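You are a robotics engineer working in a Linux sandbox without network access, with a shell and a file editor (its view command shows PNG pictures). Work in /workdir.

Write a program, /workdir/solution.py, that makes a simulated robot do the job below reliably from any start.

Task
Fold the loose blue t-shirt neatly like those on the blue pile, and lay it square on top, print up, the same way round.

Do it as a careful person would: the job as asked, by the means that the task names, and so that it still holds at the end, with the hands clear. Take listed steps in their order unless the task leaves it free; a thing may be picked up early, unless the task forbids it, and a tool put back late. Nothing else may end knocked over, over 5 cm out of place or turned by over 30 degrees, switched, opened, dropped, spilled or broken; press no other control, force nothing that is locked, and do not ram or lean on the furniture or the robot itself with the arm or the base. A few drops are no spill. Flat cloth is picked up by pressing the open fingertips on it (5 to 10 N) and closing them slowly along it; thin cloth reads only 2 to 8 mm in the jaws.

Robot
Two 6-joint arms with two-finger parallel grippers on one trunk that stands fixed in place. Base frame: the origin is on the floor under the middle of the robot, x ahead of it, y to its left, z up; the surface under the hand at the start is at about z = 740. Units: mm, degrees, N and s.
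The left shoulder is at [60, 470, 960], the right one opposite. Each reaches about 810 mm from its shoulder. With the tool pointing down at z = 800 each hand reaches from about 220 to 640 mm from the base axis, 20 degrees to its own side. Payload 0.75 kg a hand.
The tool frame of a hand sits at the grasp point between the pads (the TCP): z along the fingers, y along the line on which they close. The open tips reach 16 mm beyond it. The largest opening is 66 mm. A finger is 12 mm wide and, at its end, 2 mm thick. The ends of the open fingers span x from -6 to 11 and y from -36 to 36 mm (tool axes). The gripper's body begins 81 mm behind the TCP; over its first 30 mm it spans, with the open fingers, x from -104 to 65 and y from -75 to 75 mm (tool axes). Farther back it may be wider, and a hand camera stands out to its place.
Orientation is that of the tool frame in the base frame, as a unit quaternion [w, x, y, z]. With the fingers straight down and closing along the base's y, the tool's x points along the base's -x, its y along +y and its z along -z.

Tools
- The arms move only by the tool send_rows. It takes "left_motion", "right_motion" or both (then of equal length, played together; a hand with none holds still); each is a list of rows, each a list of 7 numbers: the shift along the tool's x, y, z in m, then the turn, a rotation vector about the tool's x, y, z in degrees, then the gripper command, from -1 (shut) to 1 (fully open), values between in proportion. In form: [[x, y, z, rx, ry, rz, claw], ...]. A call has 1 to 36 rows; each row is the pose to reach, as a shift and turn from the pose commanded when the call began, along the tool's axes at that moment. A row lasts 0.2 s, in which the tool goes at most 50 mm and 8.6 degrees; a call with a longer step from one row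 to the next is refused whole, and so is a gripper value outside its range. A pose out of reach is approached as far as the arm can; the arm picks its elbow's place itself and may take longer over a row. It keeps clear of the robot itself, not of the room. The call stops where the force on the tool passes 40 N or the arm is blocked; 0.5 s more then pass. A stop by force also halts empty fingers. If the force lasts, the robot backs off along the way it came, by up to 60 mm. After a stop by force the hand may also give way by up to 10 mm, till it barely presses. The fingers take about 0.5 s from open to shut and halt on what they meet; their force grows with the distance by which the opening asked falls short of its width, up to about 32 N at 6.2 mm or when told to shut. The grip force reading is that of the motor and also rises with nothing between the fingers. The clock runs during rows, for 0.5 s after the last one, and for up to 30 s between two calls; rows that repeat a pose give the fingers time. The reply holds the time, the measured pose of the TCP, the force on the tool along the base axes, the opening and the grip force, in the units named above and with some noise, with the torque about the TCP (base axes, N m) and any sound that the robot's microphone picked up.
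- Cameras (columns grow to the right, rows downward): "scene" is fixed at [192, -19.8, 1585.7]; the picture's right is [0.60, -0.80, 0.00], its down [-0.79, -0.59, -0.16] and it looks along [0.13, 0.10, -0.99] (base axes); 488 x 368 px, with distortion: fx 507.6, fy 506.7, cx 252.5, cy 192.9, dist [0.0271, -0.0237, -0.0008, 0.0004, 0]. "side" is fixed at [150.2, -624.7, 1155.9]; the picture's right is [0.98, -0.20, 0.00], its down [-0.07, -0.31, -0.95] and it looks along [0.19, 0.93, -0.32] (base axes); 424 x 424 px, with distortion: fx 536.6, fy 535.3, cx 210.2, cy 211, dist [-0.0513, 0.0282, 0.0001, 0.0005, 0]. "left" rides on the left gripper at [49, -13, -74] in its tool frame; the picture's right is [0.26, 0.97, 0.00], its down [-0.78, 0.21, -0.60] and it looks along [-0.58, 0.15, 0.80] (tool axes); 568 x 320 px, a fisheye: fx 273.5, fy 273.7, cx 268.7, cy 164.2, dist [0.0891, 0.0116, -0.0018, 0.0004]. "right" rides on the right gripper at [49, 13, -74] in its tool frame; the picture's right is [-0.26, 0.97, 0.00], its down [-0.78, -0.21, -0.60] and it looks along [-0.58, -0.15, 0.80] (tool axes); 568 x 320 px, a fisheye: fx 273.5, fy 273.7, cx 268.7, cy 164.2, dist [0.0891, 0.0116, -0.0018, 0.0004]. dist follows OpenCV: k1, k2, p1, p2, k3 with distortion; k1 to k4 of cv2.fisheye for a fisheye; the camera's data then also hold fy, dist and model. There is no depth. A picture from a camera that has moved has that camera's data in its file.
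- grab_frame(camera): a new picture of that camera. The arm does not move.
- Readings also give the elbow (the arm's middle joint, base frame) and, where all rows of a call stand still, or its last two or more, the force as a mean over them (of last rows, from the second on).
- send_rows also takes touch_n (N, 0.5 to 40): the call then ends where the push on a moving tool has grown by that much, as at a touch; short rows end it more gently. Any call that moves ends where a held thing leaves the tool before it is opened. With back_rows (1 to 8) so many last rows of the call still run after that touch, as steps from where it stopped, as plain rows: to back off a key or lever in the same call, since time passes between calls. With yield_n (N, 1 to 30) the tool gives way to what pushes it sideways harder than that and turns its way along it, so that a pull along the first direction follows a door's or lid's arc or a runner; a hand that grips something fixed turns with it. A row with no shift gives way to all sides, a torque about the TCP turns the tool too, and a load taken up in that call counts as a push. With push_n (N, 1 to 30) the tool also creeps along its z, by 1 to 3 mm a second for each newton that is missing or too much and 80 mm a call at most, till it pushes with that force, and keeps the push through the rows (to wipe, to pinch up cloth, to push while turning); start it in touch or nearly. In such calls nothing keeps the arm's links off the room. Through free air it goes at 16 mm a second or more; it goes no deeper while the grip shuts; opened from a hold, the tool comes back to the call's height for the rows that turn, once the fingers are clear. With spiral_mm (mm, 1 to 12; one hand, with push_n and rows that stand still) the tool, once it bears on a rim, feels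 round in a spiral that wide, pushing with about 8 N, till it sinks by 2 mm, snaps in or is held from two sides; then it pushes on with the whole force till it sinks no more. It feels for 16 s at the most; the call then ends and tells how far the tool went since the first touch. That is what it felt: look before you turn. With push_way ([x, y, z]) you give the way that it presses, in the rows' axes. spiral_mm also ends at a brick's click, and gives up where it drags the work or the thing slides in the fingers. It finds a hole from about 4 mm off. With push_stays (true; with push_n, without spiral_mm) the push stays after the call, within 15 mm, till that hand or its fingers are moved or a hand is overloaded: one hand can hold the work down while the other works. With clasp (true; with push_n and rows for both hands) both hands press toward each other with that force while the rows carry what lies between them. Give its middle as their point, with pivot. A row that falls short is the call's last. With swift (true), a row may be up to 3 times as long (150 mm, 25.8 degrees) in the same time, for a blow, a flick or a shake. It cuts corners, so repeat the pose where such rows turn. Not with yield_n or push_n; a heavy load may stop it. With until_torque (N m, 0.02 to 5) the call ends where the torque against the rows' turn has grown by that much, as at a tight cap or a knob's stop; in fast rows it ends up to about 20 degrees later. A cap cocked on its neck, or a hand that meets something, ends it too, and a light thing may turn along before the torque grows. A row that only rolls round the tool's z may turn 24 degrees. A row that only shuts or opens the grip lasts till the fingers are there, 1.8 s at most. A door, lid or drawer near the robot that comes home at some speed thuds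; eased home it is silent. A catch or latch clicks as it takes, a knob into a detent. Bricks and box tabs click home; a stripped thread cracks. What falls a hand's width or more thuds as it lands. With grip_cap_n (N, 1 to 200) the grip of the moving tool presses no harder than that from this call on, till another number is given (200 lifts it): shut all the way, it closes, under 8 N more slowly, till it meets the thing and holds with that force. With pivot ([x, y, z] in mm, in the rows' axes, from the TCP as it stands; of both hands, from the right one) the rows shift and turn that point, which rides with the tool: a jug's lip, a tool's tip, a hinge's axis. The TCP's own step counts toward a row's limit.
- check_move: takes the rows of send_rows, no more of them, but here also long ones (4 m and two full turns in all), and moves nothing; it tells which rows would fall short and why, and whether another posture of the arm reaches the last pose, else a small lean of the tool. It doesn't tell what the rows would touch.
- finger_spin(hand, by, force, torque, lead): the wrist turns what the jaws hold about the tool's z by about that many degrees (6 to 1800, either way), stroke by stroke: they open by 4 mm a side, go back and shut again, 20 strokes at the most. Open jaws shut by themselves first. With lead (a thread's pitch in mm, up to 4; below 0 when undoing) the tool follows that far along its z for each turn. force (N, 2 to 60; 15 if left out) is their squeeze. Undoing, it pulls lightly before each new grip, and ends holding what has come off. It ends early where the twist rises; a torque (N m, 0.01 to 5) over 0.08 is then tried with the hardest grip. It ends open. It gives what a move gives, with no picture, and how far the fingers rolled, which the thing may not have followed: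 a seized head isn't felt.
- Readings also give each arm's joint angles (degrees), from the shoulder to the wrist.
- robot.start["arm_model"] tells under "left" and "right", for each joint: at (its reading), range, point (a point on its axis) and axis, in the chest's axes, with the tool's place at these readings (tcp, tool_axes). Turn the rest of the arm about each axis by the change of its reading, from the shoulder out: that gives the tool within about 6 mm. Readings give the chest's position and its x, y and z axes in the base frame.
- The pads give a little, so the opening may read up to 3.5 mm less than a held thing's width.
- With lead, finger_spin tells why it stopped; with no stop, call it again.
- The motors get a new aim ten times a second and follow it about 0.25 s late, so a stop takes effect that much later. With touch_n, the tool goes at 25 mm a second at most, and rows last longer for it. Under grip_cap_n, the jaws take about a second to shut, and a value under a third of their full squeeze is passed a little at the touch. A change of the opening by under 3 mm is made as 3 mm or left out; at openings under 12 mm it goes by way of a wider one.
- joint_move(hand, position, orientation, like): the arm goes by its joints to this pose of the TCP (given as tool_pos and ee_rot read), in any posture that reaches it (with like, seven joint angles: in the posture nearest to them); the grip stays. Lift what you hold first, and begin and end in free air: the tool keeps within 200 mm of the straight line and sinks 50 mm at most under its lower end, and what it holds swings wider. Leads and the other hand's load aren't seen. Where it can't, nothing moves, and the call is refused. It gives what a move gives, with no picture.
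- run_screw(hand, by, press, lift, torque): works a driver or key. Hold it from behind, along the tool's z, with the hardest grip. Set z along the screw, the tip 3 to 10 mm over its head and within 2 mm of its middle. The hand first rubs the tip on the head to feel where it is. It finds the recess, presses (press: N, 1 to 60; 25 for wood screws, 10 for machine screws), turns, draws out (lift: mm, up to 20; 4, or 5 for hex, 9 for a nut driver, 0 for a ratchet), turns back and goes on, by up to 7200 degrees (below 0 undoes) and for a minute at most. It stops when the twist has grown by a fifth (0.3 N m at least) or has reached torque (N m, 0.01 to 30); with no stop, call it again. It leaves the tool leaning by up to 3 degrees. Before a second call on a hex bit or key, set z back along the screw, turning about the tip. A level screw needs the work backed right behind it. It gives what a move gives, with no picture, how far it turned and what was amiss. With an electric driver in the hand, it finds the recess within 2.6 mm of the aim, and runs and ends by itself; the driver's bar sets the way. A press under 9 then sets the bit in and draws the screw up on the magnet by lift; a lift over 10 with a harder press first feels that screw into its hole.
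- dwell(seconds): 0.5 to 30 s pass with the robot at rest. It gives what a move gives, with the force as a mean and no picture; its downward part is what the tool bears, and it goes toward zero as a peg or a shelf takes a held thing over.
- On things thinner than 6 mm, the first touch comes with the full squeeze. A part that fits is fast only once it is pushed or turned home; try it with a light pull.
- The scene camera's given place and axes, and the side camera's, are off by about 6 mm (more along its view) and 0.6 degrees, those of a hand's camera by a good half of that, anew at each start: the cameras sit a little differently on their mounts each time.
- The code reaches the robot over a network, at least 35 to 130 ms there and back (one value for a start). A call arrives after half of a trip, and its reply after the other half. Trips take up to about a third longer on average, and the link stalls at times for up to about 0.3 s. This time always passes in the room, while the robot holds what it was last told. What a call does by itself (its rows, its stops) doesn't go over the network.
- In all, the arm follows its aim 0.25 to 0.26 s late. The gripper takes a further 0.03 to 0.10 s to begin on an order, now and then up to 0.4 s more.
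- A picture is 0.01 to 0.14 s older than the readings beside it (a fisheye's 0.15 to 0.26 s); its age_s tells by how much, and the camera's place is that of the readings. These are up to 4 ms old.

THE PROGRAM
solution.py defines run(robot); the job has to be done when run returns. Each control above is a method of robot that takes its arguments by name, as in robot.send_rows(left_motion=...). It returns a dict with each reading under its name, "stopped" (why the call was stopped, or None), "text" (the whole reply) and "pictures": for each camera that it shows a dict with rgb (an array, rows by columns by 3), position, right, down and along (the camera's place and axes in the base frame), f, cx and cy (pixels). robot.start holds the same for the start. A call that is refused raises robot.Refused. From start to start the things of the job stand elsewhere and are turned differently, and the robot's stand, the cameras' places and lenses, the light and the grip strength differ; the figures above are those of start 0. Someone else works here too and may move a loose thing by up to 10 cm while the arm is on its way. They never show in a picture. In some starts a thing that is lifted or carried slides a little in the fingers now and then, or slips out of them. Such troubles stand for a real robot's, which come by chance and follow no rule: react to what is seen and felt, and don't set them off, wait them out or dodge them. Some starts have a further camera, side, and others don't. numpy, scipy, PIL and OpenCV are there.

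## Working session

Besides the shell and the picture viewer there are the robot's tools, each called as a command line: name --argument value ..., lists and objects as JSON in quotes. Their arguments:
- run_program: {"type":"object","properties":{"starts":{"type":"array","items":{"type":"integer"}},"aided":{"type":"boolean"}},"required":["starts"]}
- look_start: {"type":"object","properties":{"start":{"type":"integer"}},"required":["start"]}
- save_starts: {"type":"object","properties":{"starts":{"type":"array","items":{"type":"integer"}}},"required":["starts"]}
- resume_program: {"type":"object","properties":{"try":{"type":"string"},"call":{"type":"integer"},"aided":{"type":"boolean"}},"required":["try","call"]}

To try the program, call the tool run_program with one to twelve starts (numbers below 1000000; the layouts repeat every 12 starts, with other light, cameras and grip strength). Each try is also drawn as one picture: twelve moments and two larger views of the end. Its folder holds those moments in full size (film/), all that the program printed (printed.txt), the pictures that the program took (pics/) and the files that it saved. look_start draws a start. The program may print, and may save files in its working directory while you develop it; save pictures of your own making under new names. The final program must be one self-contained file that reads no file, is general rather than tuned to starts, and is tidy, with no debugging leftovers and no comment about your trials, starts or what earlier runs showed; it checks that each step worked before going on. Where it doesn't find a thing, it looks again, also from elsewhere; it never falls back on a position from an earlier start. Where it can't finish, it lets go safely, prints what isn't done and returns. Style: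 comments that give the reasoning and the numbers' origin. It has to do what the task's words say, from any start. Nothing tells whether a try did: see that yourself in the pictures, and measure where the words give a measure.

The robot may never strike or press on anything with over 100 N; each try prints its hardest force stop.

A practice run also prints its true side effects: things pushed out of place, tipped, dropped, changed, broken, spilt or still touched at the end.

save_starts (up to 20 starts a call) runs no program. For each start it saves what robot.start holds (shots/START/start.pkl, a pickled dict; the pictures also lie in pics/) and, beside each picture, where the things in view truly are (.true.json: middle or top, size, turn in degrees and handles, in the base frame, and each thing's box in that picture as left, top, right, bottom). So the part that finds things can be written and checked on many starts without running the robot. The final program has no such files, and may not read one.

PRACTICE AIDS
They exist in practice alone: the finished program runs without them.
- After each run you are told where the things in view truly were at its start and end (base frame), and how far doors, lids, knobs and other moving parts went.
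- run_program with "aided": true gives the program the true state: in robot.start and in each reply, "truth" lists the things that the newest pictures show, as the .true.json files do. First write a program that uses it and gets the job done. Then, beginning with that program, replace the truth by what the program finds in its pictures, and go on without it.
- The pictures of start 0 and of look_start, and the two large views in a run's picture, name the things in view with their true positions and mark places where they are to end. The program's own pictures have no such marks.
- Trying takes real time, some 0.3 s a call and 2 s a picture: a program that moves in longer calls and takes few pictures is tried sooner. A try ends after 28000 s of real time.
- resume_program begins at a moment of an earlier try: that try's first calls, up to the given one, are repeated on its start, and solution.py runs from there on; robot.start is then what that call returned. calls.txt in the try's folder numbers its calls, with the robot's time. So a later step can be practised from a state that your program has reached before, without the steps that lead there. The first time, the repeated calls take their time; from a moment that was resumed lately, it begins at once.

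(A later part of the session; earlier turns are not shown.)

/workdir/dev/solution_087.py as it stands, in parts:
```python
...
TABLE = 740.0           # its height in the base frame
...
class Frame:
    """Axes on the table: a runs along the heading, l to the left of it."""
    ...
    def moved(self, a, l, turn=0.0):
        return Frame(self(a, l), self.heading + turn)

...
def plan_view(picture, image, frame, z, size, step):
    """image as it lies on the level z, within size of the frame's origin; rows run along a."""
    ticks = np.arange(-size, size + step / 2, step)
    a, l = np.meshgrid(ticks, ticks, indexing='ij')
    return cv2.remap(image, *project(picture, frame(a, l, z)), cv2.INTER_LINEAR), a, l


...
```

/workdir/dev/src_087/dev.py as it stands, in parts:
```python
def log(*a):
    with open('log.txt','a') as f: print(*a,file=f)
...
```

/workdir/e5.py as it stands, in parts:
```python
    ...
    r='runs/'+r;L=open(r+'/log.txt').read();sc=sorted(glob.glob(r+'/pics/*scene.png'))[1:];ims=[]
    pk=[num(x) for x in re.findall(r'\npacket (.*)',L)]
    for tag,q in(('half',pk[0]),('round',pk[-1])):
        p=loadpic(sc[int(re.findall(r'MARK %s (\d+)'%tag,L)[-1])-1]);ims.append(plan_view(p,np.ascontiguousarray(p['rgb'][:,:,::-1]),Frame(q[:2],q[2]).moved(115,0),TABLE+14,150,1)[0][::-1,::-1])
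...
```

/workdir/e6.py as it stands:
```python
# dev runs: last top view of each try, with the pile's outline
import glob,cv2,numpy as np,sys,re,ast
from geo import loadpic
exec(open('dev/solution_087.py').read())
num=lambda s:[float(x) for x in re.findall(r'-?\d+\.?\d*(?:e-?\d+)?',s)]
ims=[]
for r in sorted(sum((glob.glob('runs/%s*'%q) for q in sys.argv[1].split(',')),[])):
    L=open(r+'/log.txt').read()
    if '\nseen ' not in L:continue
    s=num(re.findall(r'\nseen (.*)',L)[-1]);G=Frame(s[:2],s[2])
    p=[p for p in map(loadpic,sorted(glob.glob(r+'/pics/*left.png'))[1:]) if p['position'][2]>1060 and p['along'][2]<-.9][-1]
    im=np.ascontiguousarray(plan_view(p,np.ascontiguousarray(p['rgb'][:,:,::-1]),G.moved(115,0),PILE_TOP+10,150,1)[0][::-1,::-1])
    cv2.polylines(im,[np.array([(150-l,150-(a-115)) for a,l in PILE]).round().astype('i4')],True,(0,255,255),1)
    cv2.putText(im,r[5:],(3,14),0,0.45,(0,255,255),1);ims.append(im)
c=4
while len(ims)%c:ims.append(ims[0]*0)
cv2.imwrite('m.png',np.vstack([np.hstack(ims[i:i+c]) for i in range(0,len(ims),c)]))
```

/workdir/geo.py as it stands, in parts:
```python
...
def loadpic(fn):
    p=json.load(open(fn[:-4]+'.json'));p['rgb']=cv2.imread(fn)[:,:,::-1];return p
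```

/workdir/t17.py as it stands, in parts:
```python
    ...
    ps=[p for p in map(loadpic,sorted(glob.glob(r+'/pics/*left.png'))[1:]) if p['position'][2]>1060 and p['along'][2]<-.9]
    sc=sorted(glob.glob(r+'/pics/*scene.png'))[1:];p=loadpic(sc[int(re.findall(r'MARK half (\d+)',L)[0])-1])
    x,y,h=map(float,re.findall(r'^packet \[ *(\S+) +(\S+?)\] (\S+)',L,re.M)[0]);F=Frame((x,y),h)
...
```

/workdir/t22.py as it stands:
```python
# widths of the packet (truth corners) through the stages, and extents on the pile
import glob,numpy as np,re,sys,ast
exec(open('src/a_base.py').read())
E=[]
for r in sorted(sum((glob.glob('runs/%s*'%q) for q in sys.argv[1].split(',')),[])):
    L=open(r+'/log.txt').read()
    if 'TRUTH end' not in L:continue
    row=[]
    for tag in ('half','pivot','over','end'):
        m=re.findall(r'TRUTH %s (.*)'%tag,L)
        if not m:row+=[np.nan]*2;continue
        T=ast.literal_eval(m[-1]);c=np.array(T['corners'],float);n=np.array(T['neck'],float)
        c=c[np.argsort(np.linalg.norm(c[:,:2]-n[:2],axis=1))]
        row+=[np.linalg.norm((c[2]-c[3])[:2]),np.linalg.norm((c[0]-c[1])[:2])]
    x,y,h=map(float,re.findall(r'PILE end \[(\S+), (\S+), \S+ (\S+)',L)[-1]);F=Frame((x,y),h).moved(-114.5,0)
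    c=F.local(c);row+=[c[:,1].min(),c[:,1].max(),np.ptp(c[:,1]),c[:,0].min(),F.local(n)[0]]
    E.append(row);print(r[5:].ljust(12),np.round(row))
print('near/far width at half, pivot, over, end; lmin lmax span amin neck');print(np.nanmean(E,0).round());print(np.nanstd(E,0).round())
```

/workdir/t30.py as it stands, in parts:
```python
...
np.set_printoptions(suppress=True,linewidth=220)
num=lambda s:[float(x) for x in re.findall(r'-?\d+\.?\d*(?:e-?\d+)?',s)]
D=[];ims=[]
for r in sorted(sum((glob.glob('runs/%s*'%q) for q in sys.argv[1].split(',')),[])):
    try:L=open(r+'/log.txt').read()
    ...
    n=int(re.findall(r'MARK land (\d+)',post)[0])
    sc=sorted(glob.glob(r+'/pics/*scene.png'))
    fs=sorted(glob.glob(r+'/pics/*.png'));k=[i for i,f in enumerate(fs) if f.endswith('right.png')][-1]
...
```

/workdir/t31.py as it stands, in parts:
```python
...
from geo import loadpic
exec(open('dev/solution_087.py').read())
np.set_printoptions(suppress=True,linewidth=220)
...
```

run_program --starts '[156,157,158,159,160,161,162,163,164,165,166,167]' --aided true

```text
start 156: the program ran to its end; ended at 209 s after 143 calls; force stops 0; side effects: none; picture: runs/090_start156/film.png
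truly, at the start (base frame, mm): blue t-shirt middle [457.0, -1.0, 742.0], its own corners (two of the hem, then the upper outer ends) [[304.0, -242.0, 742.0], [180.0, 67.0, 742.0], [469.0, 276.0, 743.0], [657.0, -192.0, 743.0]], the middle of its top edge [645.0, 75.0, 742.0], 100% lying open; folded blue t-shirt middle [363.0, 419.0, 792.0], turned -88.0 degrees; folded blue t-shirt middle [376.0, 420.0, 771.0], turned -87.0 degrees
truly, at the end (base frame, mm): blue t-shirt middle [361.0, 425.0, 816.0], its own corners (two of the hem, then the upper outer ends) [[462.0, 502.0, 807.0], [469.0, 356.0, 809.0], [393.0, 424.0, 811.0], [343.0, 417.0, 812.0]], the middle of its top edge [461.0, 445.0, 809.0], 26% lying open; folded blue t-shirt middle [363.0, 419.0, 792.0], turned -88.0 degrees; folded blue t-shirt middle [376.0, 420.0, 771.0], turned -87.0 degrees; folded blue t-shirt middle [369.0, 423.0, 750.0], turned -90.0 degrees

start 157: the program ran to its end; ended at 222 s after 145 calls; force stops 0; side effects: none; picture: runs/090_start157/film.png
truly, at the start (base frame, mm): blue t-shirt middle [432.0, 63.0, 742.0], its own corners (two of the hem, then the upper outer ends) [[191.0, -89.0, 742.0], [211.0, 243.0, 742.0], [562.0, 308.0, 743.0], [532.0, -195.0, 743.0]], the middle of its top edge [635.0, 51.0, 742.0], 100% lying open; folded blue t-shirt middle [373.0, 536.0, 792.0], turned -116.0 degrees; folded blue t-shirt middle [379.0, 533.0, 771.0], turned -115.0 degrees; folded blue t-shirt middle [376.0, 541.0, 750.0], turned -117.0 degrees
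truly, at the end (base frame, mm): blue t-shirt middle [372.0, 538.0, 816.0], its own corners (two of the hem, then the upper outer ends) [[491.0, 556.0, 809.0], [417.0, 432.0, 808.0], [403.0, 544.0, 813.0], [381.0, 537.0, 807.0]], the middle of its top edge [466.0, 486.0, 821.0], 26% lying open; folded blue t-shirt middle [372.0, 536.0, 792.0], turned -116.0 degrees; folded blue t-shirt middle [379.0, 533.0, 771.0], turned -115.0 degrees; folded blue t-shirt middle [376.0, 541.0, 750.0], turned -117.0 degrees

start 158: the program ran to its end; ended at 194 s after 137 calls; force stops 0; side effects: none; picture: runs/090_start158/film.png
truly, at the start (base frame, mm): blue t-shirt middle [458.0, 93.0, 742.0], its own corners (two of the hem, then the upper outer ends) [[243.0, -95.0, 742.0], [212.0, 237.0, 742.0], [549.0, 355.0, 743.0], [596.0, -148.0, 743.0]], the middle of its top edge [660.0, 112.0, 742.0], 100% lying open; folded blue t-shirt middle [398.0, 500.0, 792.0], turned -115.0 degrees; folded blue t-shirt middle [405.0, 496.0, 771.0], turned -113.0 degrees; folded blue t-shirt middle [401.0, 506.0, 750.0], turned -116.0 degrees
truly, at the end (base frame, mm): blue t-shirt middle [395.0, 514.0, 815.0], its own corners (two of the hem, then the upper outer ends) [[505.0, 546.0, 809.0], [438.0, 426.0, 808.0], [455.0, 508.0, 817.0], [415.0, 499.0, 807.0]], the middle of its top edge [492.0, 465.0, 804.0], 29% lying open; folded blue t-shirt middle [398.0, 500.0, 792.0], turned -115.0 degrees; folded blue t-shirt middle [405.0, 496.0, 771.0], turned -113.0 degrees; folded blue t-shirt middle [401.0, 505.0, 750.0], turned -116.0 degrees

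start 159: the program ran to its end; ended at 196 s after 140 calls; force stops 0; side effects: none; picture: runs/090_start159/film.png
truly, at the start (base frame, mm): blue t-shirt middle [438.0, 28.0, 742.0], its own corners (two of the hem, then the upper outer ends) [[197.0, -123.0, 742.0], [218.0, 209.0, 742.0], [569.0, 273.0, 743.0], [537.0, -231.0, 743.0]], the middle of its top edge [641.0, 16.0, 742.0], 100% lying open
truly, at the end (base frame, mm): blue t-shirt middle [371.0, 503.0, 816.0], its own corners (two of the hem, then the upper outer ends) [[479.0, 524.0, 815.0], [424.0, 394.0, 808.0], [398.0, 522.0, 811.0], [375.0, 486.0, 807.0]], the middle of its top edge [469.0, 456.0, 809.0], 26% lying open; folded blue t-shirt middle [376.0, 505.0, 792.0], turned -114.0 degrees; folded blue t-shirt middle [382.0, 501.0, 771.0], turned -113.0 degrees; folded blue t-shirt middle [379.0, 510.0, 750.0], turned -116.0 degrees

start 160: the program ran to its end; ended at 207 s after 145 calls; force stops 0; side effects: none; picture: runs/090_start160/film.png
truly, at the start (base frame, mm): blue t-shirt middle [451.0, 41.0, 742.0], its own corners (two of the hem, then the upper outer ends) [[212.0, -115.0, 742.0], [228.0, 218.0, 742.0], [578.0, 287.0, 743.0], [554.0, -217.0, 743.0]], the middle of its top edge [654.0, 31.0, 742.0], 100% lying open; folded blue t-shirt middle [339.0, 468.0, 792.0], turned -106.0 degrees; folded blue t-shirt middle [347.0, 460.0, 771.0], turned -105.0 degrees; folded blue t-shirt middle [342.0, 469.0, 750.0], turned -108.0 degrees
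truly, at the end (base frame, mm): blue t-shirt middle [324.0, 469.0, 815.0], its own corners (two of the hem, then the upper outer ends) [[427.0, 474.0, 809.0], [382.0, 354.0, 807.0], [371.0, 518.0, 820.0], [358.0, 454.0, 813.0]], the middle of its top edge [429.0, 442.0, 813.0], 28% lying open; folded blue t-shirt middle [339.0, 469.0, 792.0], turned -106.0 degrees; folded blue t-shirt middle [347.0, 460.0, 771.0], turned -105.0 degrees; folded blue t-shirt middle [342.0, 469.0, 750.0], turned -108.0 degrees

start 161: the program ran to its end; ended at 197 s after 139 calls; force stops 0; side effects: none; picture: runs/090_start161/film.png
truly, at the start (base frame, mm): blue t-shirt middle [446.0, -66.0, 742.0], its own corners (two of the hem, then the upper outer ends) [[228.0, -250.0, 742.0], [202.0, 82.0, 742.0], [541.0, 194.0, 743.0], [580.0, -308.0, 743.0]], the middle of its top edge [648.0, -50.0, 742.0], 100% lying open; folded blue t-shirt middle [395.0, 393.0, 792.0], turned -90.0 degrees
truly, at the end (base frame, mm): blue t-shirt middle [385.0, 397.0, 815.0], its own corners (two of the hem, then the upper outer ends) [[475.0, 476.0, 809.0], [480.0, 326.0, 808.0], [400.0, 397.0, 807.0], [417.0, 358.0, 814.0]], the middle of its top edge [492.0, 406.0, 809.0], 27% lying open; folded blue t-shirt middle [395.0, 393.0, 792.0], turned -90.0 degrees; folded blue t-shirt middle [407.0, 392.0, 771.0], turned -89.0 degrees; folded blue t-shirt middle [399.0, 395.0, 750.0], turned -92.0 degrees

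start 162: the program ran to its end; ended at 192 s after 134 calls; force stops 0; side effects: none; picture: runs/090_start162/film.png
truly, at the start (base frame, mm): blue t-shirt middle [444.0, -66.0, 742.0], its own corners (two of the hem, then the upper outer ends) [[216.0, -238.0, 742.0], [209.0, 95.0, 742.0], [553.0, 189.0, 743.0], [565.0, -316.0, 743.0]], the middle of its top edge [647.0, -61.0, 742.0], 100% lying open; folded blue t-shirt middle [398.0, 495.0, 792.0], turned -70.0 degrees; folded blue t-shirt middle [409.0, 496.0, 771.0], turned -69.0 degrees
truly, at the end (base frame, mm): blue t-shirt middle [390.0, 495.0, 815.0], its own corners (two of the hem, then the upper outer ends) [[459.0, 595.0, 809.0], [497.0, 448.0, 808.0], [424.0, 525.0, 807.0], [431.0, 475.0, 811.0]], the middle of its top edge [496.0, 527.0, 805.0], 27% lying open; folded blue t-shirt middle [398.0, 495.0, 792.0], turned -70.0 degrees; folded blue t-shirt middle [409.0, 496.0, 771.0], turned -69.0 degrees; folded blue t-shirt middle [402.0, 501.0, 750.0], turned -72.0 degrees

start 163: the program ran to its end; ended at 216 s after 150 calls; force stops 0; side effects: none; picture: runs/090_start163/film.png
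truly, at the start (base frame, mm): blue t-shirt middle [430.0, 40.0, 742.0], its own corners (two of the hem, then the upper outer ends) [[189.0, -111.0, 742.0], [210.0, 221.0, 742.0], [561.0, 285.0, 743.0], [528.0, -219.0, 743.0]], the middle of its top edge [633.0, 28.0, 742.0], 100% lying open; folded blue t-shirt middle [377.0, 409.0, 792.0], turned -80.0 degrees; folded blue t-shirt middle [389.0, 415.0, 771.0], turned -79.0 degrees; folded blue t-shirt middle [382.0, 419.0, 750.0], turned -82.0 degrees
truly, at the end (base frame, mm): blue t-shirt middle [369.0, 407.0, 816.0], its own corners (two of the hem, then the upper outer ends) [[454.0, 492.0, 808.0], [477.0, 346.0, 808.0], [390.0, 427.0, 809.0], [346.0, 408.0, 807.0]], the middle of its top edge [473.0, 431.0, 810.0], 26% lying open; folded blue t-shirt middle [377.0, 409.0, 792.0], turned -80.0 degrees; folded blue t-shirt middle [389.0, 415.0, 771.0], turned -79.0 degrees; folded blue t-shirt middle [382.0, 419.0, 750.0], turned -82.0 degrees

start 164: the program ran to its end; ended at 220 s after 150 calls; force stops 0; side effects: none; picture: runs/090_start164/film.png
truly, at the start (base frame, mm): blue t-shirt middle [428.0, -39.0, 742.0], its own corners (two of the hem, then the upper outer ends) [[205.0, -217.0, 742.0], [188.0, 115.0, 742.0], [530.0, 219.0, 743.0], [556.0, -285.0, 743.0]], the middle of its top edge [631.0, -28.0, 742.0], 100% lying open; folded blue t-shirt middle [408.0, 385.0, 792.0], turned -69.0 degrees; folded blue t-shirt middle [419.0, 384.0, 771.0], turned -67.0 degrees; folded blue t-shirt middle [412.0, 388.0, 750.0], turned -70.0 degrees
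truly, at the end (base frame, mm): blue t-shirt middle [403.0, 385.0, 816.0], its own corners (two of the hem, then the upper outer ends) [[451.0, 492.0, 809.0], [519.0, 358.0, 807.0], [411.0, 418.0, 807.0], [439.0, 376.0, 820.0]], the middle of its top edge [506.0, 425.0, 805.0], 27% lying open; folded blue t-shirt middle [408.0, 384.0, 792.0], turned -68.0 degrees; folded blue t-shirt middle [419.0, 384.0, 771.0], turned -67.0 degrees; folded blue t-shirt middle [411.0, 388.0, 750.0], turned -70.0 degrees

start 165: the program ran to its end; ended at 210 s after 143 calls; force stops 0; side effects: none; picture: runs/090_start165/film.png
truly, at the start (base frame, mm): blue t-shirt middle [451.0, 53.0, 742.0], its own corners (two of the hem, then the upper outer ends) [[223.0, -119.0, 742.0], [216.0, 214.0, 742.0], [560.0, 308.0, 743.0], [572.0, -197.0, 742.0]], the middle of its top edge [654.0, 57.0, 742.0], 100% lying open; folded blue t-shirt middle [388.0, 442.0, 792.0], turned -79.0 degrees; folded blue t-shirt middle [400.0, 447.0, 771.0], turned -77.0 degrees; folded blue t-shirt middle [393.0, 452.0, 750.0], turned -80.0 degrees
truly, at the end (base frame, mm): blue t-shirt middle [385.0, 450.0, 816.0], its own corners (two of the hem, then the upper outer ends) [[468.0, 529.0, 808.0], [502.0, 395.0, 808.0], [405.0, 513.0, 829.0], [391.0, 428.0, 808.0]], the middle of its top edge [485.0, 462.0, 809.0], 25% lying open; folded blue t-shirt middle [389.0, 442.0, 792.0], turned -78.0 degrees; folded blue t-shirt middle [400.0, 447.0, 771.0], turned -77.0 degrees; folded blue t-shirt middle [393.0, 452.0, 750.0], turned -80.0 degrees

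start 166: the program ran to its end; ended at 209 s after 143 calls; force stops 0; side effects: none; picture: runs/090_start166/film.png
truly, at the start (base frame, mm): blue t-shirt middle [460.0, 68.0, 742.0], its own corners (two of the hem, then the upper outer ends) [[231.0, -102.0, 742.0], [226.0, 231.0, 742.0], [569.0, 321.0, 742.0], [579.0, -183.0, 743.0]], the middle of its top edge [663.0, 71.0, 742.0], 100% lying open; folded blue t-shirt middle [371.0, 412.0, 792.0], turned -70.0 degrees; folded blue t-shirt middle [382.0, 411.0, 771.0], turned -68.0 degrees; folded blue t-shirt middle [374.0, 416.0, 750.0], turned -71.0 degrees
truly, at the end (base frame, mm): blue t-shirt middle [349.0, 411.0, 815.0], its own corners (two of the hem, then the upper outer ends) [[412.0, 502.0, 809.0], [464.0, 371.0, 808.0], [369.0, 436.0, 813.0], [370.0, 405.0, 808.0]], the middle of its top edge [451.0, 454.0, 808.0], 28% lying open; folded blue t-shirt middle [372.0, 411.0, 792.0], turned -69.0 degrees; folded blue t-shirt middle [382.0, 411.0, 771.0], turned -68.0 degrees; folded blue t-shirt middle [375.0, 416.0, 750.0], turned -71.0 degrees

start 167: the program ran to its end; ended at 195 s after 137 calls; force stops 0; side effects: none; picture: runs/090_start167/film.png
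truly, at the start (base frame, mm): blue t-shirt middle [437.0, 20.0, 742.0], its own corners (two of the hem, then the upper outer ends) [[199.0, -137.0, 742.0], [213.0, 196.0, 742.0], [563.0, 267.0, 743.0], [541.0, -237.0, 743.0]], the middle of its top edge [640.0, 11.0, 742.0], 100% lying open
truly, at the end (base frame, mm): blue t-shirt middle [334.0, 490.0, 816.0], its own corners (two of the hem, then the upper outer ends) [[381.0, 577.0, 808.0], [442.0, 464.0, 808.0], [365.0, 523.0, 818.0], [357.0, 492.0, 807.0]], the middle of its top edge [433.0, 542.0, 812.0], 27% lying open; folded blue t-shirt middle [344.0, 496.0, 792.0], turned -64.0 degrees; folded blue t-shirt middle [354.0, 495.0, 771.0], turned -63.0 degrees; folded blue t-shirt middle [346.0, 497.0, 750.0], turned -66.0 degrees
```

```bash
cd /workdir; python t22.py 090 2>/dev/null | tr -s ' '; python t28.py 090 | head -14; python t21.py 090; grep "TROUBLE\|MISS\|STOP\|SHORT" runs/090*/log.txt | cut -c1-250; python e6.py 090
```

```text
090_start156 [178. 175. nan nan 173. 183. 163. 190. -89. 102. 190. 18. 213.]
090_start157 [176. 180. nan nan 175. 191. 170. 182. -88. 93. 182. 17. 221.]
090_start158 [178. 183. nan nan 176. 210. 168. 207. -94. 113. 207. 2. 214.]
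090_start159 [ 167. 157. nan nan 170. 182. 165. 189. -102. 86. 189. 15.
 219.]
090_start160 [ 178. 177. nan nan 176. 178. 167. 206. -115. 90. 206. -1.
 208.]
090_start161 [177. 159. nan nan 180. 176. 177. 193. -86. 107. 193. 4. 212.]
090_start162 [187. 170. nan nan 182. 185. 175. 191. -97. 93. 191. 1. 218.]
090_start163 [178. 175. nan nan 175. 171. 164. 182. -95. 88. 182. 8. 213.]
090_start164 [175. 163. nan nan 170. 179. 169. 196. -88. 107. 195. 13. 221.]
090_start165 [166. 173. nan nan 160. 171. 158. 176. -83. 93. 176. 14. 213.]
090_start166 [178. 174. nan nan 174. 182. 166. 199. -89. 110. 199. -9. 204.]
090_start167 [175. 181. nan nan 185. 193. 179. 179. -93. 87. 180. 3. 215.]
near/far width at half, pivot, over, end; lmin lmax span amin neck
[176. 172. nan nan 175. 183. 168. 191. -93. 97. 191. 7. 214.]
[ 5. 8. nan nan 6. 10. 6. 10. 8. 9. 9. 8. 5.]
090_start156  [  2   4  -1   1 -12 -16] hem [-13  -8  -9 -10 -25  -5] farw [175 190 190] 3 ['[-5. -5.]']
090_start157  [17 20 19 21  4  2] hem [-7 -4 -3  2  2  6] farw [180 182 182] 2 ['[-5. -5.]']
090_start158  [33 29 27 28  8 11] hem [-13  -7  -7 -10  -6  -2] farw [183 207 207] 2 ['[1. 1.]']
090_start159  [30 25 22 24 -7 -5] hem [-13 -14 -14 -22 -12  -9] farw [157 188 189] 2 ['[2. 2.]']
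090_start160  [-10  -6 -11 -10 -35 -33] hem [17 24 26 21 16 29] farw [177 206 206] 2 ['[-4. -4.]']
090_start161  [-2 -2 -2  1 -7 -4] hem [15  8  7  2  2 12] farw [159 193 195] 2 ['[6. 6.]']
090_start162  [ 6  4  6  7 -5  0] hem [-5  0 -1 -8 -8 -6] farw [170 191 191] 2 ['[2. 2.]']
090_start163  [ -5   9  -3  -3 -11 -11] hem [  5  -8  -8 -12 -14  -2] farw [175 182 182] 2 ['[-9. -9.]']
090_start164  [17 18 21 23  7  8] hem [ -1  -2  -1 -12 -16  -7] farw [163 195 195] 2 ['[-1. -1.]']
090_start165  [ 7 10  9 10  0  0] hem [ 5 -2  0 -4 -5  4] farw [173 176 176] 2 ['[-5. -5.]']
090_start166  [  4   9  10  14 -13 -11] hem [12  7  9  0  7 13] farw [174 199 199] 2 ['[-2. -2.]']
090_start167  [15 14  7 13 -8 -7] hem [ 0 10 12  9  9 19] farw [181 178 193] 2 ['[3. 3.]']
[  9.5  11.2   8.7  10.6  -6.6  -5.5 172.3 190.7 192.1]
[12.7 10.2 11.2 11.5 11.  11.2  8.1  9.7  9. ]
090_start156 T(65 10|245 -1) M(44 5|-6) 
      l5 pull -10. -1. P(34 3|-5) M(34 1|-4) T(50 6|242 -2) 
      l5 pull -34. 0. P(0 1|0) M(-6 -18|8) T(18 1|218 6) drag [0. 0. 0.] corners l [-81.  82. -89. 102.] top 841
090_start157 T(57 12|246 -7) M(42 3|-13) 
      l15 pull -8. 0. P(34 3|-10) M(33 0|-9) T(48 7|242 -5) 
      l15 pull -33. 0. P(0 -1|0) M(-9 -14|-1) T(17 3|212 3) drag [-1.  0.  0.] corners l [-82.  88. -88.  93.] top 842
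090_start158 T(46 24|235 11) M(40 14|5) 
      l-15 pull -39. -12. P(0 1|1) M(3 7|4) T(3 15|201 9) drag [0. 0. 0.] corners l [-69.  99. -94. 113.] top 837
090_start159 T(65 2|249 1) M(46 4|0) 
      l-5 pull -12. -2. P(34 2|-1) M(31 -2|-2) T(52 -4|241 0) 
      l5 pull -31. 0. P(0 -2|0) M(-7 -8|-6) T(19 -10|209 -8) drag [1. 0. 0.] corners l [ -93.   72. -102.   86.] top 846
090_start160 T(62 -19|248 20) M(63 -19|6) 
      l5 pull -28. 8. P(34 -9|3) M(25 -10|-1) T(27 -16|217 -3) 
      l5 pull -25. 6. P(0 -3|-1) M(-4 -5|-6) T(2 -13|192 -13) drag [0. 1. 0.] corners l [ -96.   71. -115.   90.] top 839
090_start161 T(70 5|260 -2) M(59 2|-9) 
      l5 pull -25. 0. P(34 2|-5) M(29 -4|-9) T(42 2|234 1) 
      l20 pull -30. 6. P(0 2|0) M(-4 -1|5) T(12 2|202 11) drag [0. 0. 0.] corners l [-86.  90. -86. 107.] top 843
090_start162 T(64 1|257 6) M(55 0|-10) 
      l10 pull -21. 0. P(34 0|-5) M(25 -4|10) T(37 -2|235 10) 
      l-15 pull -27. 6. P(0 4|2) M(-7 7|-3) T(7 5|205 -2) drag [0. 0. 0.] corners l [-82.  92. -97.  93.] top 842
090_start163 T(68 -10|256 7) M(57 -11|9) 
      l-5 pull -23. 2. P(34 -7|5) M(34 -7|0) T(48 -8|244 -3) 
      l5 pull -34. 6. P(0 0|0) M(0 -3|-3) T(9 -7|210 -4) drag [0. 0. 0.] corners l [-89.  75. -95.  88.] top 844
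090_start164 T(60 -14|253 0) M(43 -13|-1) 
      l10 pull -9. 3. P(34 -10|-1) M(34 -13|-1) T(53 -13|249 1) 
      l15 pull -33. 12. P(0 0|0) M(-4 -4|0) T(15 -2|205 9) drag [ 0. -1.  1.] corners l [-87.  82. -88. 107.] top 846
090_start165 T(71 7|258 14) M(61 3|10) 
      l-10 pull -27. -3. P(34 1|6) M(38 3|9) T(49 5|246 11) 
      l-10 pull -39. 0. P(0 3|1) M(0 6|5) T(16 7|218 5) drag [1. 0. 1.] corners l [-72.  86. -83.  93.] top 843
090_start166 T(62 -4|254 16) M(60 -5|2) 
      l0 pull -26. 3. P(34 -2|1) M(35 -5|-4) T(36 -2|234 14) 
      l10 pull -35. 6. P(0 1|0) M(-11 1|8) T(-5 2|189 10) drag [ 1. -1.  1.] corners l [-80.  85. -89. 110.] top 839
090_start167 T(66 -6|252 -4) M(48 -4|-4) 
      l10 pull -14. 2. P(34 -2|-2) M(28 -8|-1) T(48 -8|241 -1) 
      l5 pull -28. 6. P(0 -1|-1) M(-8 -3|-9) T(10 -4|202 -2) drag [0. 0. 0.] corners l [-93.  86. -91.  87.] top 844
[ 10.3  -0.  205.3   2.1] [7.1 7.3 8.7 7.4]
```

View /workdir/m.png

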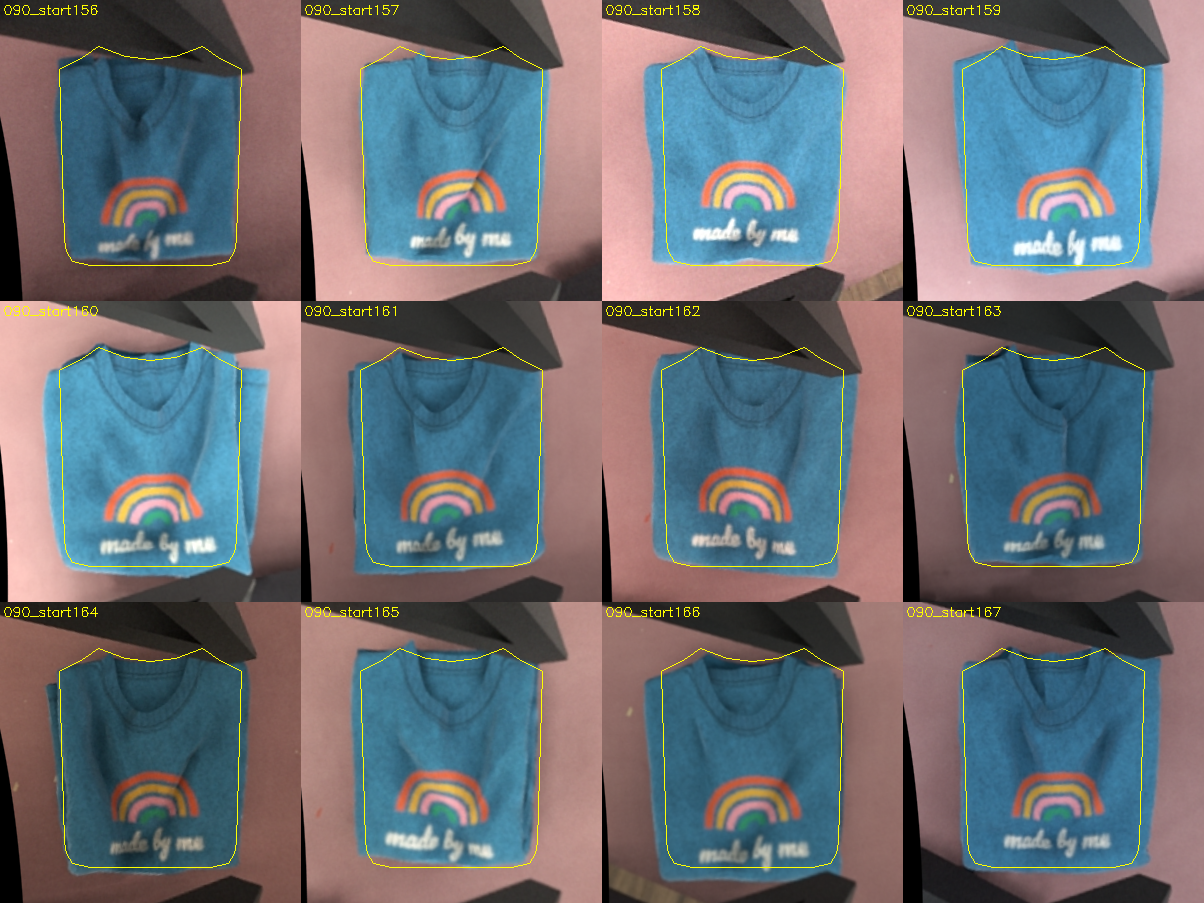

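```bash
cd /workdir && python t30.py 090 && python t31.py | cut -c1-200 | grep -v "~" | head -30; cp m.png m1.png; grep "swung" runs/090*/log.txt; cat > e7.py <<'EOF'
import glob,cv2,numpy as np,sys,re,ast
from geo import loadpic
exec(open('dev/solution_087.py').read())
num=lambda s:[float(x) for x in re.findall(r'-?\d+\.?\d*(?:e-?\d+)?',s)]
ims=[]
for r in sorted(glob.glob('runs/%s*'%sys.argv[1])):
    L=open(r+'/log.txt').read();sc=sorted(glob.glob(r+'/pics/*scene.png'))[1:]
    q=num(re.findall(r'\npacket (.*)',L)[0]);p=loadpic(sc[int(re.findall(r'MARK half (\d+)',L)[-1])-1])
    im=np.ascontiguousarray(plan_view(p,np.ascontiguousarray(p['rgb'][:,:,::-1]),Frame(q[:2],q[2]+180).moved(-115,0),TABLE+14,150,1.25)[0][::-1,::-1]);cv2.putText(im,r[5:],(3,14),0,0.4,(0,255,255),1);ims.append(im)
a=cv2.imread('m1.png');b=np.vstack([np.hstack(ims[i:i+6]) for i in(0,6)]);cv2.imwrite('m.png',np.vstack([a[:241],b[:241],a[241:],b[241:]]))
EOF
python e7.py 090;  sed -n '/^MARK drawn/,/^MARK half/p' runs/090_start160/log.txt | cut -c1-220
```

```text
12
090_start156  [ -1.   0.  -5.  -2.  -5.  -4.   5.   1. 178.  20. -15.  -4.   4.   2.] [ 90. -88.]
090_start157  [ 17.  18.  -5.   7.  17.  -0.   1.   3. 176.  24.   3.  -8.  -8.  -6.] [ 92. -85.]
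090_start158  [ 31.  27.   1.   5.  18. -13. -10.  -4. 178.  20.  -0. -13.  -8.  -5.] [ 85. -94.]
090_start159  [ 27.  22.   2.   2.  16. -12.  -7.   3. 167.  22.  -0. -18. -12. -10.] [ 86. -80.]
090_start160  [ -9. -12.  -4.   0.   8.  16.   1.  nan  nan  24.   7.   8.  -4.  -3.] [95. nan]
090_start161  [ -0.  -3.   6.   4.  -1.  -1.  -8.  -7. 176.  24.  -1.   6.  -1.   3.] [ 81. -96.]
090_start162  [  6.   6.   2.  -1.  10.   4.   2.  -4. 184.  24.  -2.   8.   6.   3.] [ 88. -96.]
090_start163  [ -5.  -2.  -9.   4.   2.   7.   7.   8. 170.  24.  -5.  -5.  -5.  -1.] [ 92. -77.]
090_start164  [ 19.  20.  -1.   4.  14.  -5.  -6.  -3. 177.  20.   6.   0.  -1.   4.] [ 86. -92.]
090_start165  [  7.   9.  -5.   0.   7.  -1.   0.   6. 172.  24.  -0.  -6.  -6. -10.] [ 92. -80.]
090_start166  [  8.   8.  -2.   2.   9.   1.   0.   2. 181.  22.   2.  -4.  -2.  -2.] [ 92. -88.]
090_start167  [ 15.   3.   3.   3.  11.  -5.  -9.  -2. 170.  22.  -1. -10. -14.  -6.] [ 84. -86.]
off1 offH cor tips neck hemo hemc hemS wS hem n0 o0 h0 s0
[  9.6   8.1  -1.4   2.2   8.6  -0.9  -1.9   0.3 175.5  22.4  -0.6  -3.8  -4.5  -2.6]
[11.9 11.2  4.2  2.5  6.8  7.6  5.6  4.6  5.   1.5  5.5  7.7  5.6  4.7]
--- cleaner target
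[8.2 8.4 6.7 8. ]
-32.0 206.0 174.8 090_start160
-19.0 189.0 169.6 090_start159
-17.0 199.0 173.0 090_start166
-11.0 179.0 170.8 090_start167
-9.0 176.0 170.0 090_start165
-7.0 182.0 172.2 090_start163
-7.0 182.0 176.0 090_start157
-6.0 190.0 170.8 090_start156
1.0 207.0 176.6 090_start158
7.0 191.0 179.6 090_start162
7.0 193.0 167.6 090_start161
9.0 196.0 168.0 090_start164
[171.16666667 174.33333333 172.75       171.5        172.33333333] [3.31243449 3.32498956 4.20565096 3.92640633 5.15320828] [np.float64(0.39), np.float64(0.08), np.float64(0.02), np.float64(0.23), np.
runs/090_start156/log.txt:  swung [ 2. -2. -2.] tips [ 57. -62.]
runs/090_start157/log.txt:  swung [ 6.  8.  6. 12.] tips [ 73. -59.]
runs/090_start158/log.txt:  swung [-2.  6. -4.] tips [ 77. -69.]
runs/090_start159/log.txt:  swung [  2. -10.   2.  -6.] tips [ 66. -62.]
runs/090_start160/log.txt:  swung [10. -0. -6.] tips [ 72. -72.]
runs/090_start161/log.txt:  swung [ -2.   0. -12.] tips [ 69. -60.]
runs/090_start162/log.txt:  swung [  1.  -4.  -8. -10.] tips [ 71. -72.]
runs/090_start163/log.txt:  swung [ 8. 10. 10. 12.] tips [ 70. -62.]
runs/090_start164/log.txt:  swung [ 0. 10. -4.] tips [ 71. -63.]
runs/090_start165/log.txt:  swung [10. -6.  5. -2.] tips [ 68. -69.]
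runs/090_start166/log.txt:  swung [ 4.  4. -2. -6.] tips [ 75. -73.]
runs/090_start167/log.txt:  swung [  2.   0.  -0. -14.] tips [ 73. -67.]
MARK drawn 11
TRUTH drawn {'corners': [[617, -81, 744], [640, 81, 747], [210, 126, 754], [199, -40, 753]], 'top_z': 767, 'own_corners': [[204, 2, 747], [215, 107, 746], [529, -20, 754], [549, 59, 759]], 'neck': [633, 10, 742]}
corners [array([420.,  89.]), array([420., -89.])]
  look left [-4. -1.] -8 0.93 lag [-4. -1. -2.] tilt 32.0 az -45.0 rise 0
  look right [-6. 12.] 4 1.0 lag [-0.  2.  3.] tilt 28.0 az 45.0 rise 0
   press [('l', 1.1, np.float64(746.4), np.float64(10.2), 9.8), ('r', 1.1, np.float64(745.7), np.float64(9.4), 7.5)]
   press [('l', 1.1, np.float64(746.3), np.float64(13.9), 10.4), ('r', 1.1, np.float64(745.3), np.float64(14.0), 12.6)]
   press [('l', 1.1, np.float64(746.2), np.float64(17.7), 13.6), ('r', 1.1, np.float64(745.2), np.float64(13.9), 11.9)]
down t 71.8 | l [625.  88. 729.] e[ 4. -6. 18.] F[-13.   8.  14.] w44.2 | r [603. -69. 731.] e[ 3.  4. 14.] F[-12.  -9.  12.] w43.9
  look left [3. 1.] -10 0.9 lag [ 4. -6. 18.] tilt 32.0 az -45.0 rise 2
  miss left [-3.  4.]
  look right [1. 3.] 6 0.98 lag [ 3.  4. 14.] tilt 28.0 az 45.0 rise 1
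  miss right [-0.  1.]
shut t 75.7 | l [625.  88. 729.] e[  2. -11.  16.] F[-4.  1. 10.] w3.4 | r [603. -69. 731.] e[ 0. 13. 15.] F[-11.  -6.   9.] w3.4
unmoved [16.  2.] 1.0
  swung [10. -0. -6.] tips [ 72. -72.]
  aside [-4. -4.]
land t 81.4 | l [288. 115. 774.] e[ 5. -4.  6.] F[ 3. -2.  3.] w3.2 | r [275. -36. 774.] e[3. 3. 5.] F[2. 2. 3.] w3.1
MARK land 14
TRUTH land {'corners': [[435, -61, 757], [449, 115, 750], [239, 133, 754], [219, -41, 751]], 'top_z': 799, 'own_corners': [[227, 8, 748], [243, 113, 746], [336, -22, 754], [338, 45, 751]], 'neck': [290, 46, 788]}
rainbow 0.92 (array([ 39., -12.]), 0.0)
  fold [243.7 246. ] 140 hem 39
land t 83.8 | l [242. 123. 774.] e[ 4. -4.  7.] F[ 2. -2.  4.] w3.2 | r [226. -28. 774.] e[4. 2. 5.] F[2. 4. 4.] w3.1
MARK land 15
TRUTH land {'corners': [[412, -59, 760], [417, 119, 765], [235, 134, 753], [217, -43, 749]], 'top_z': 797, 'own_corners': [[225, 7, 747], [238, 112, 746], [285, -11, 762], [295, 47, 751]], 'neck': [241, 53, 789]}
rainbow 1.01 (array([ 62., -12.]), 0.0)
  fold [214.8 220.9] 151 hem 62
locate [428.  35.] 178.1 0.98
packet [427.  35.] 178.1341639399876 [227. 199.]
MARK half 16
```

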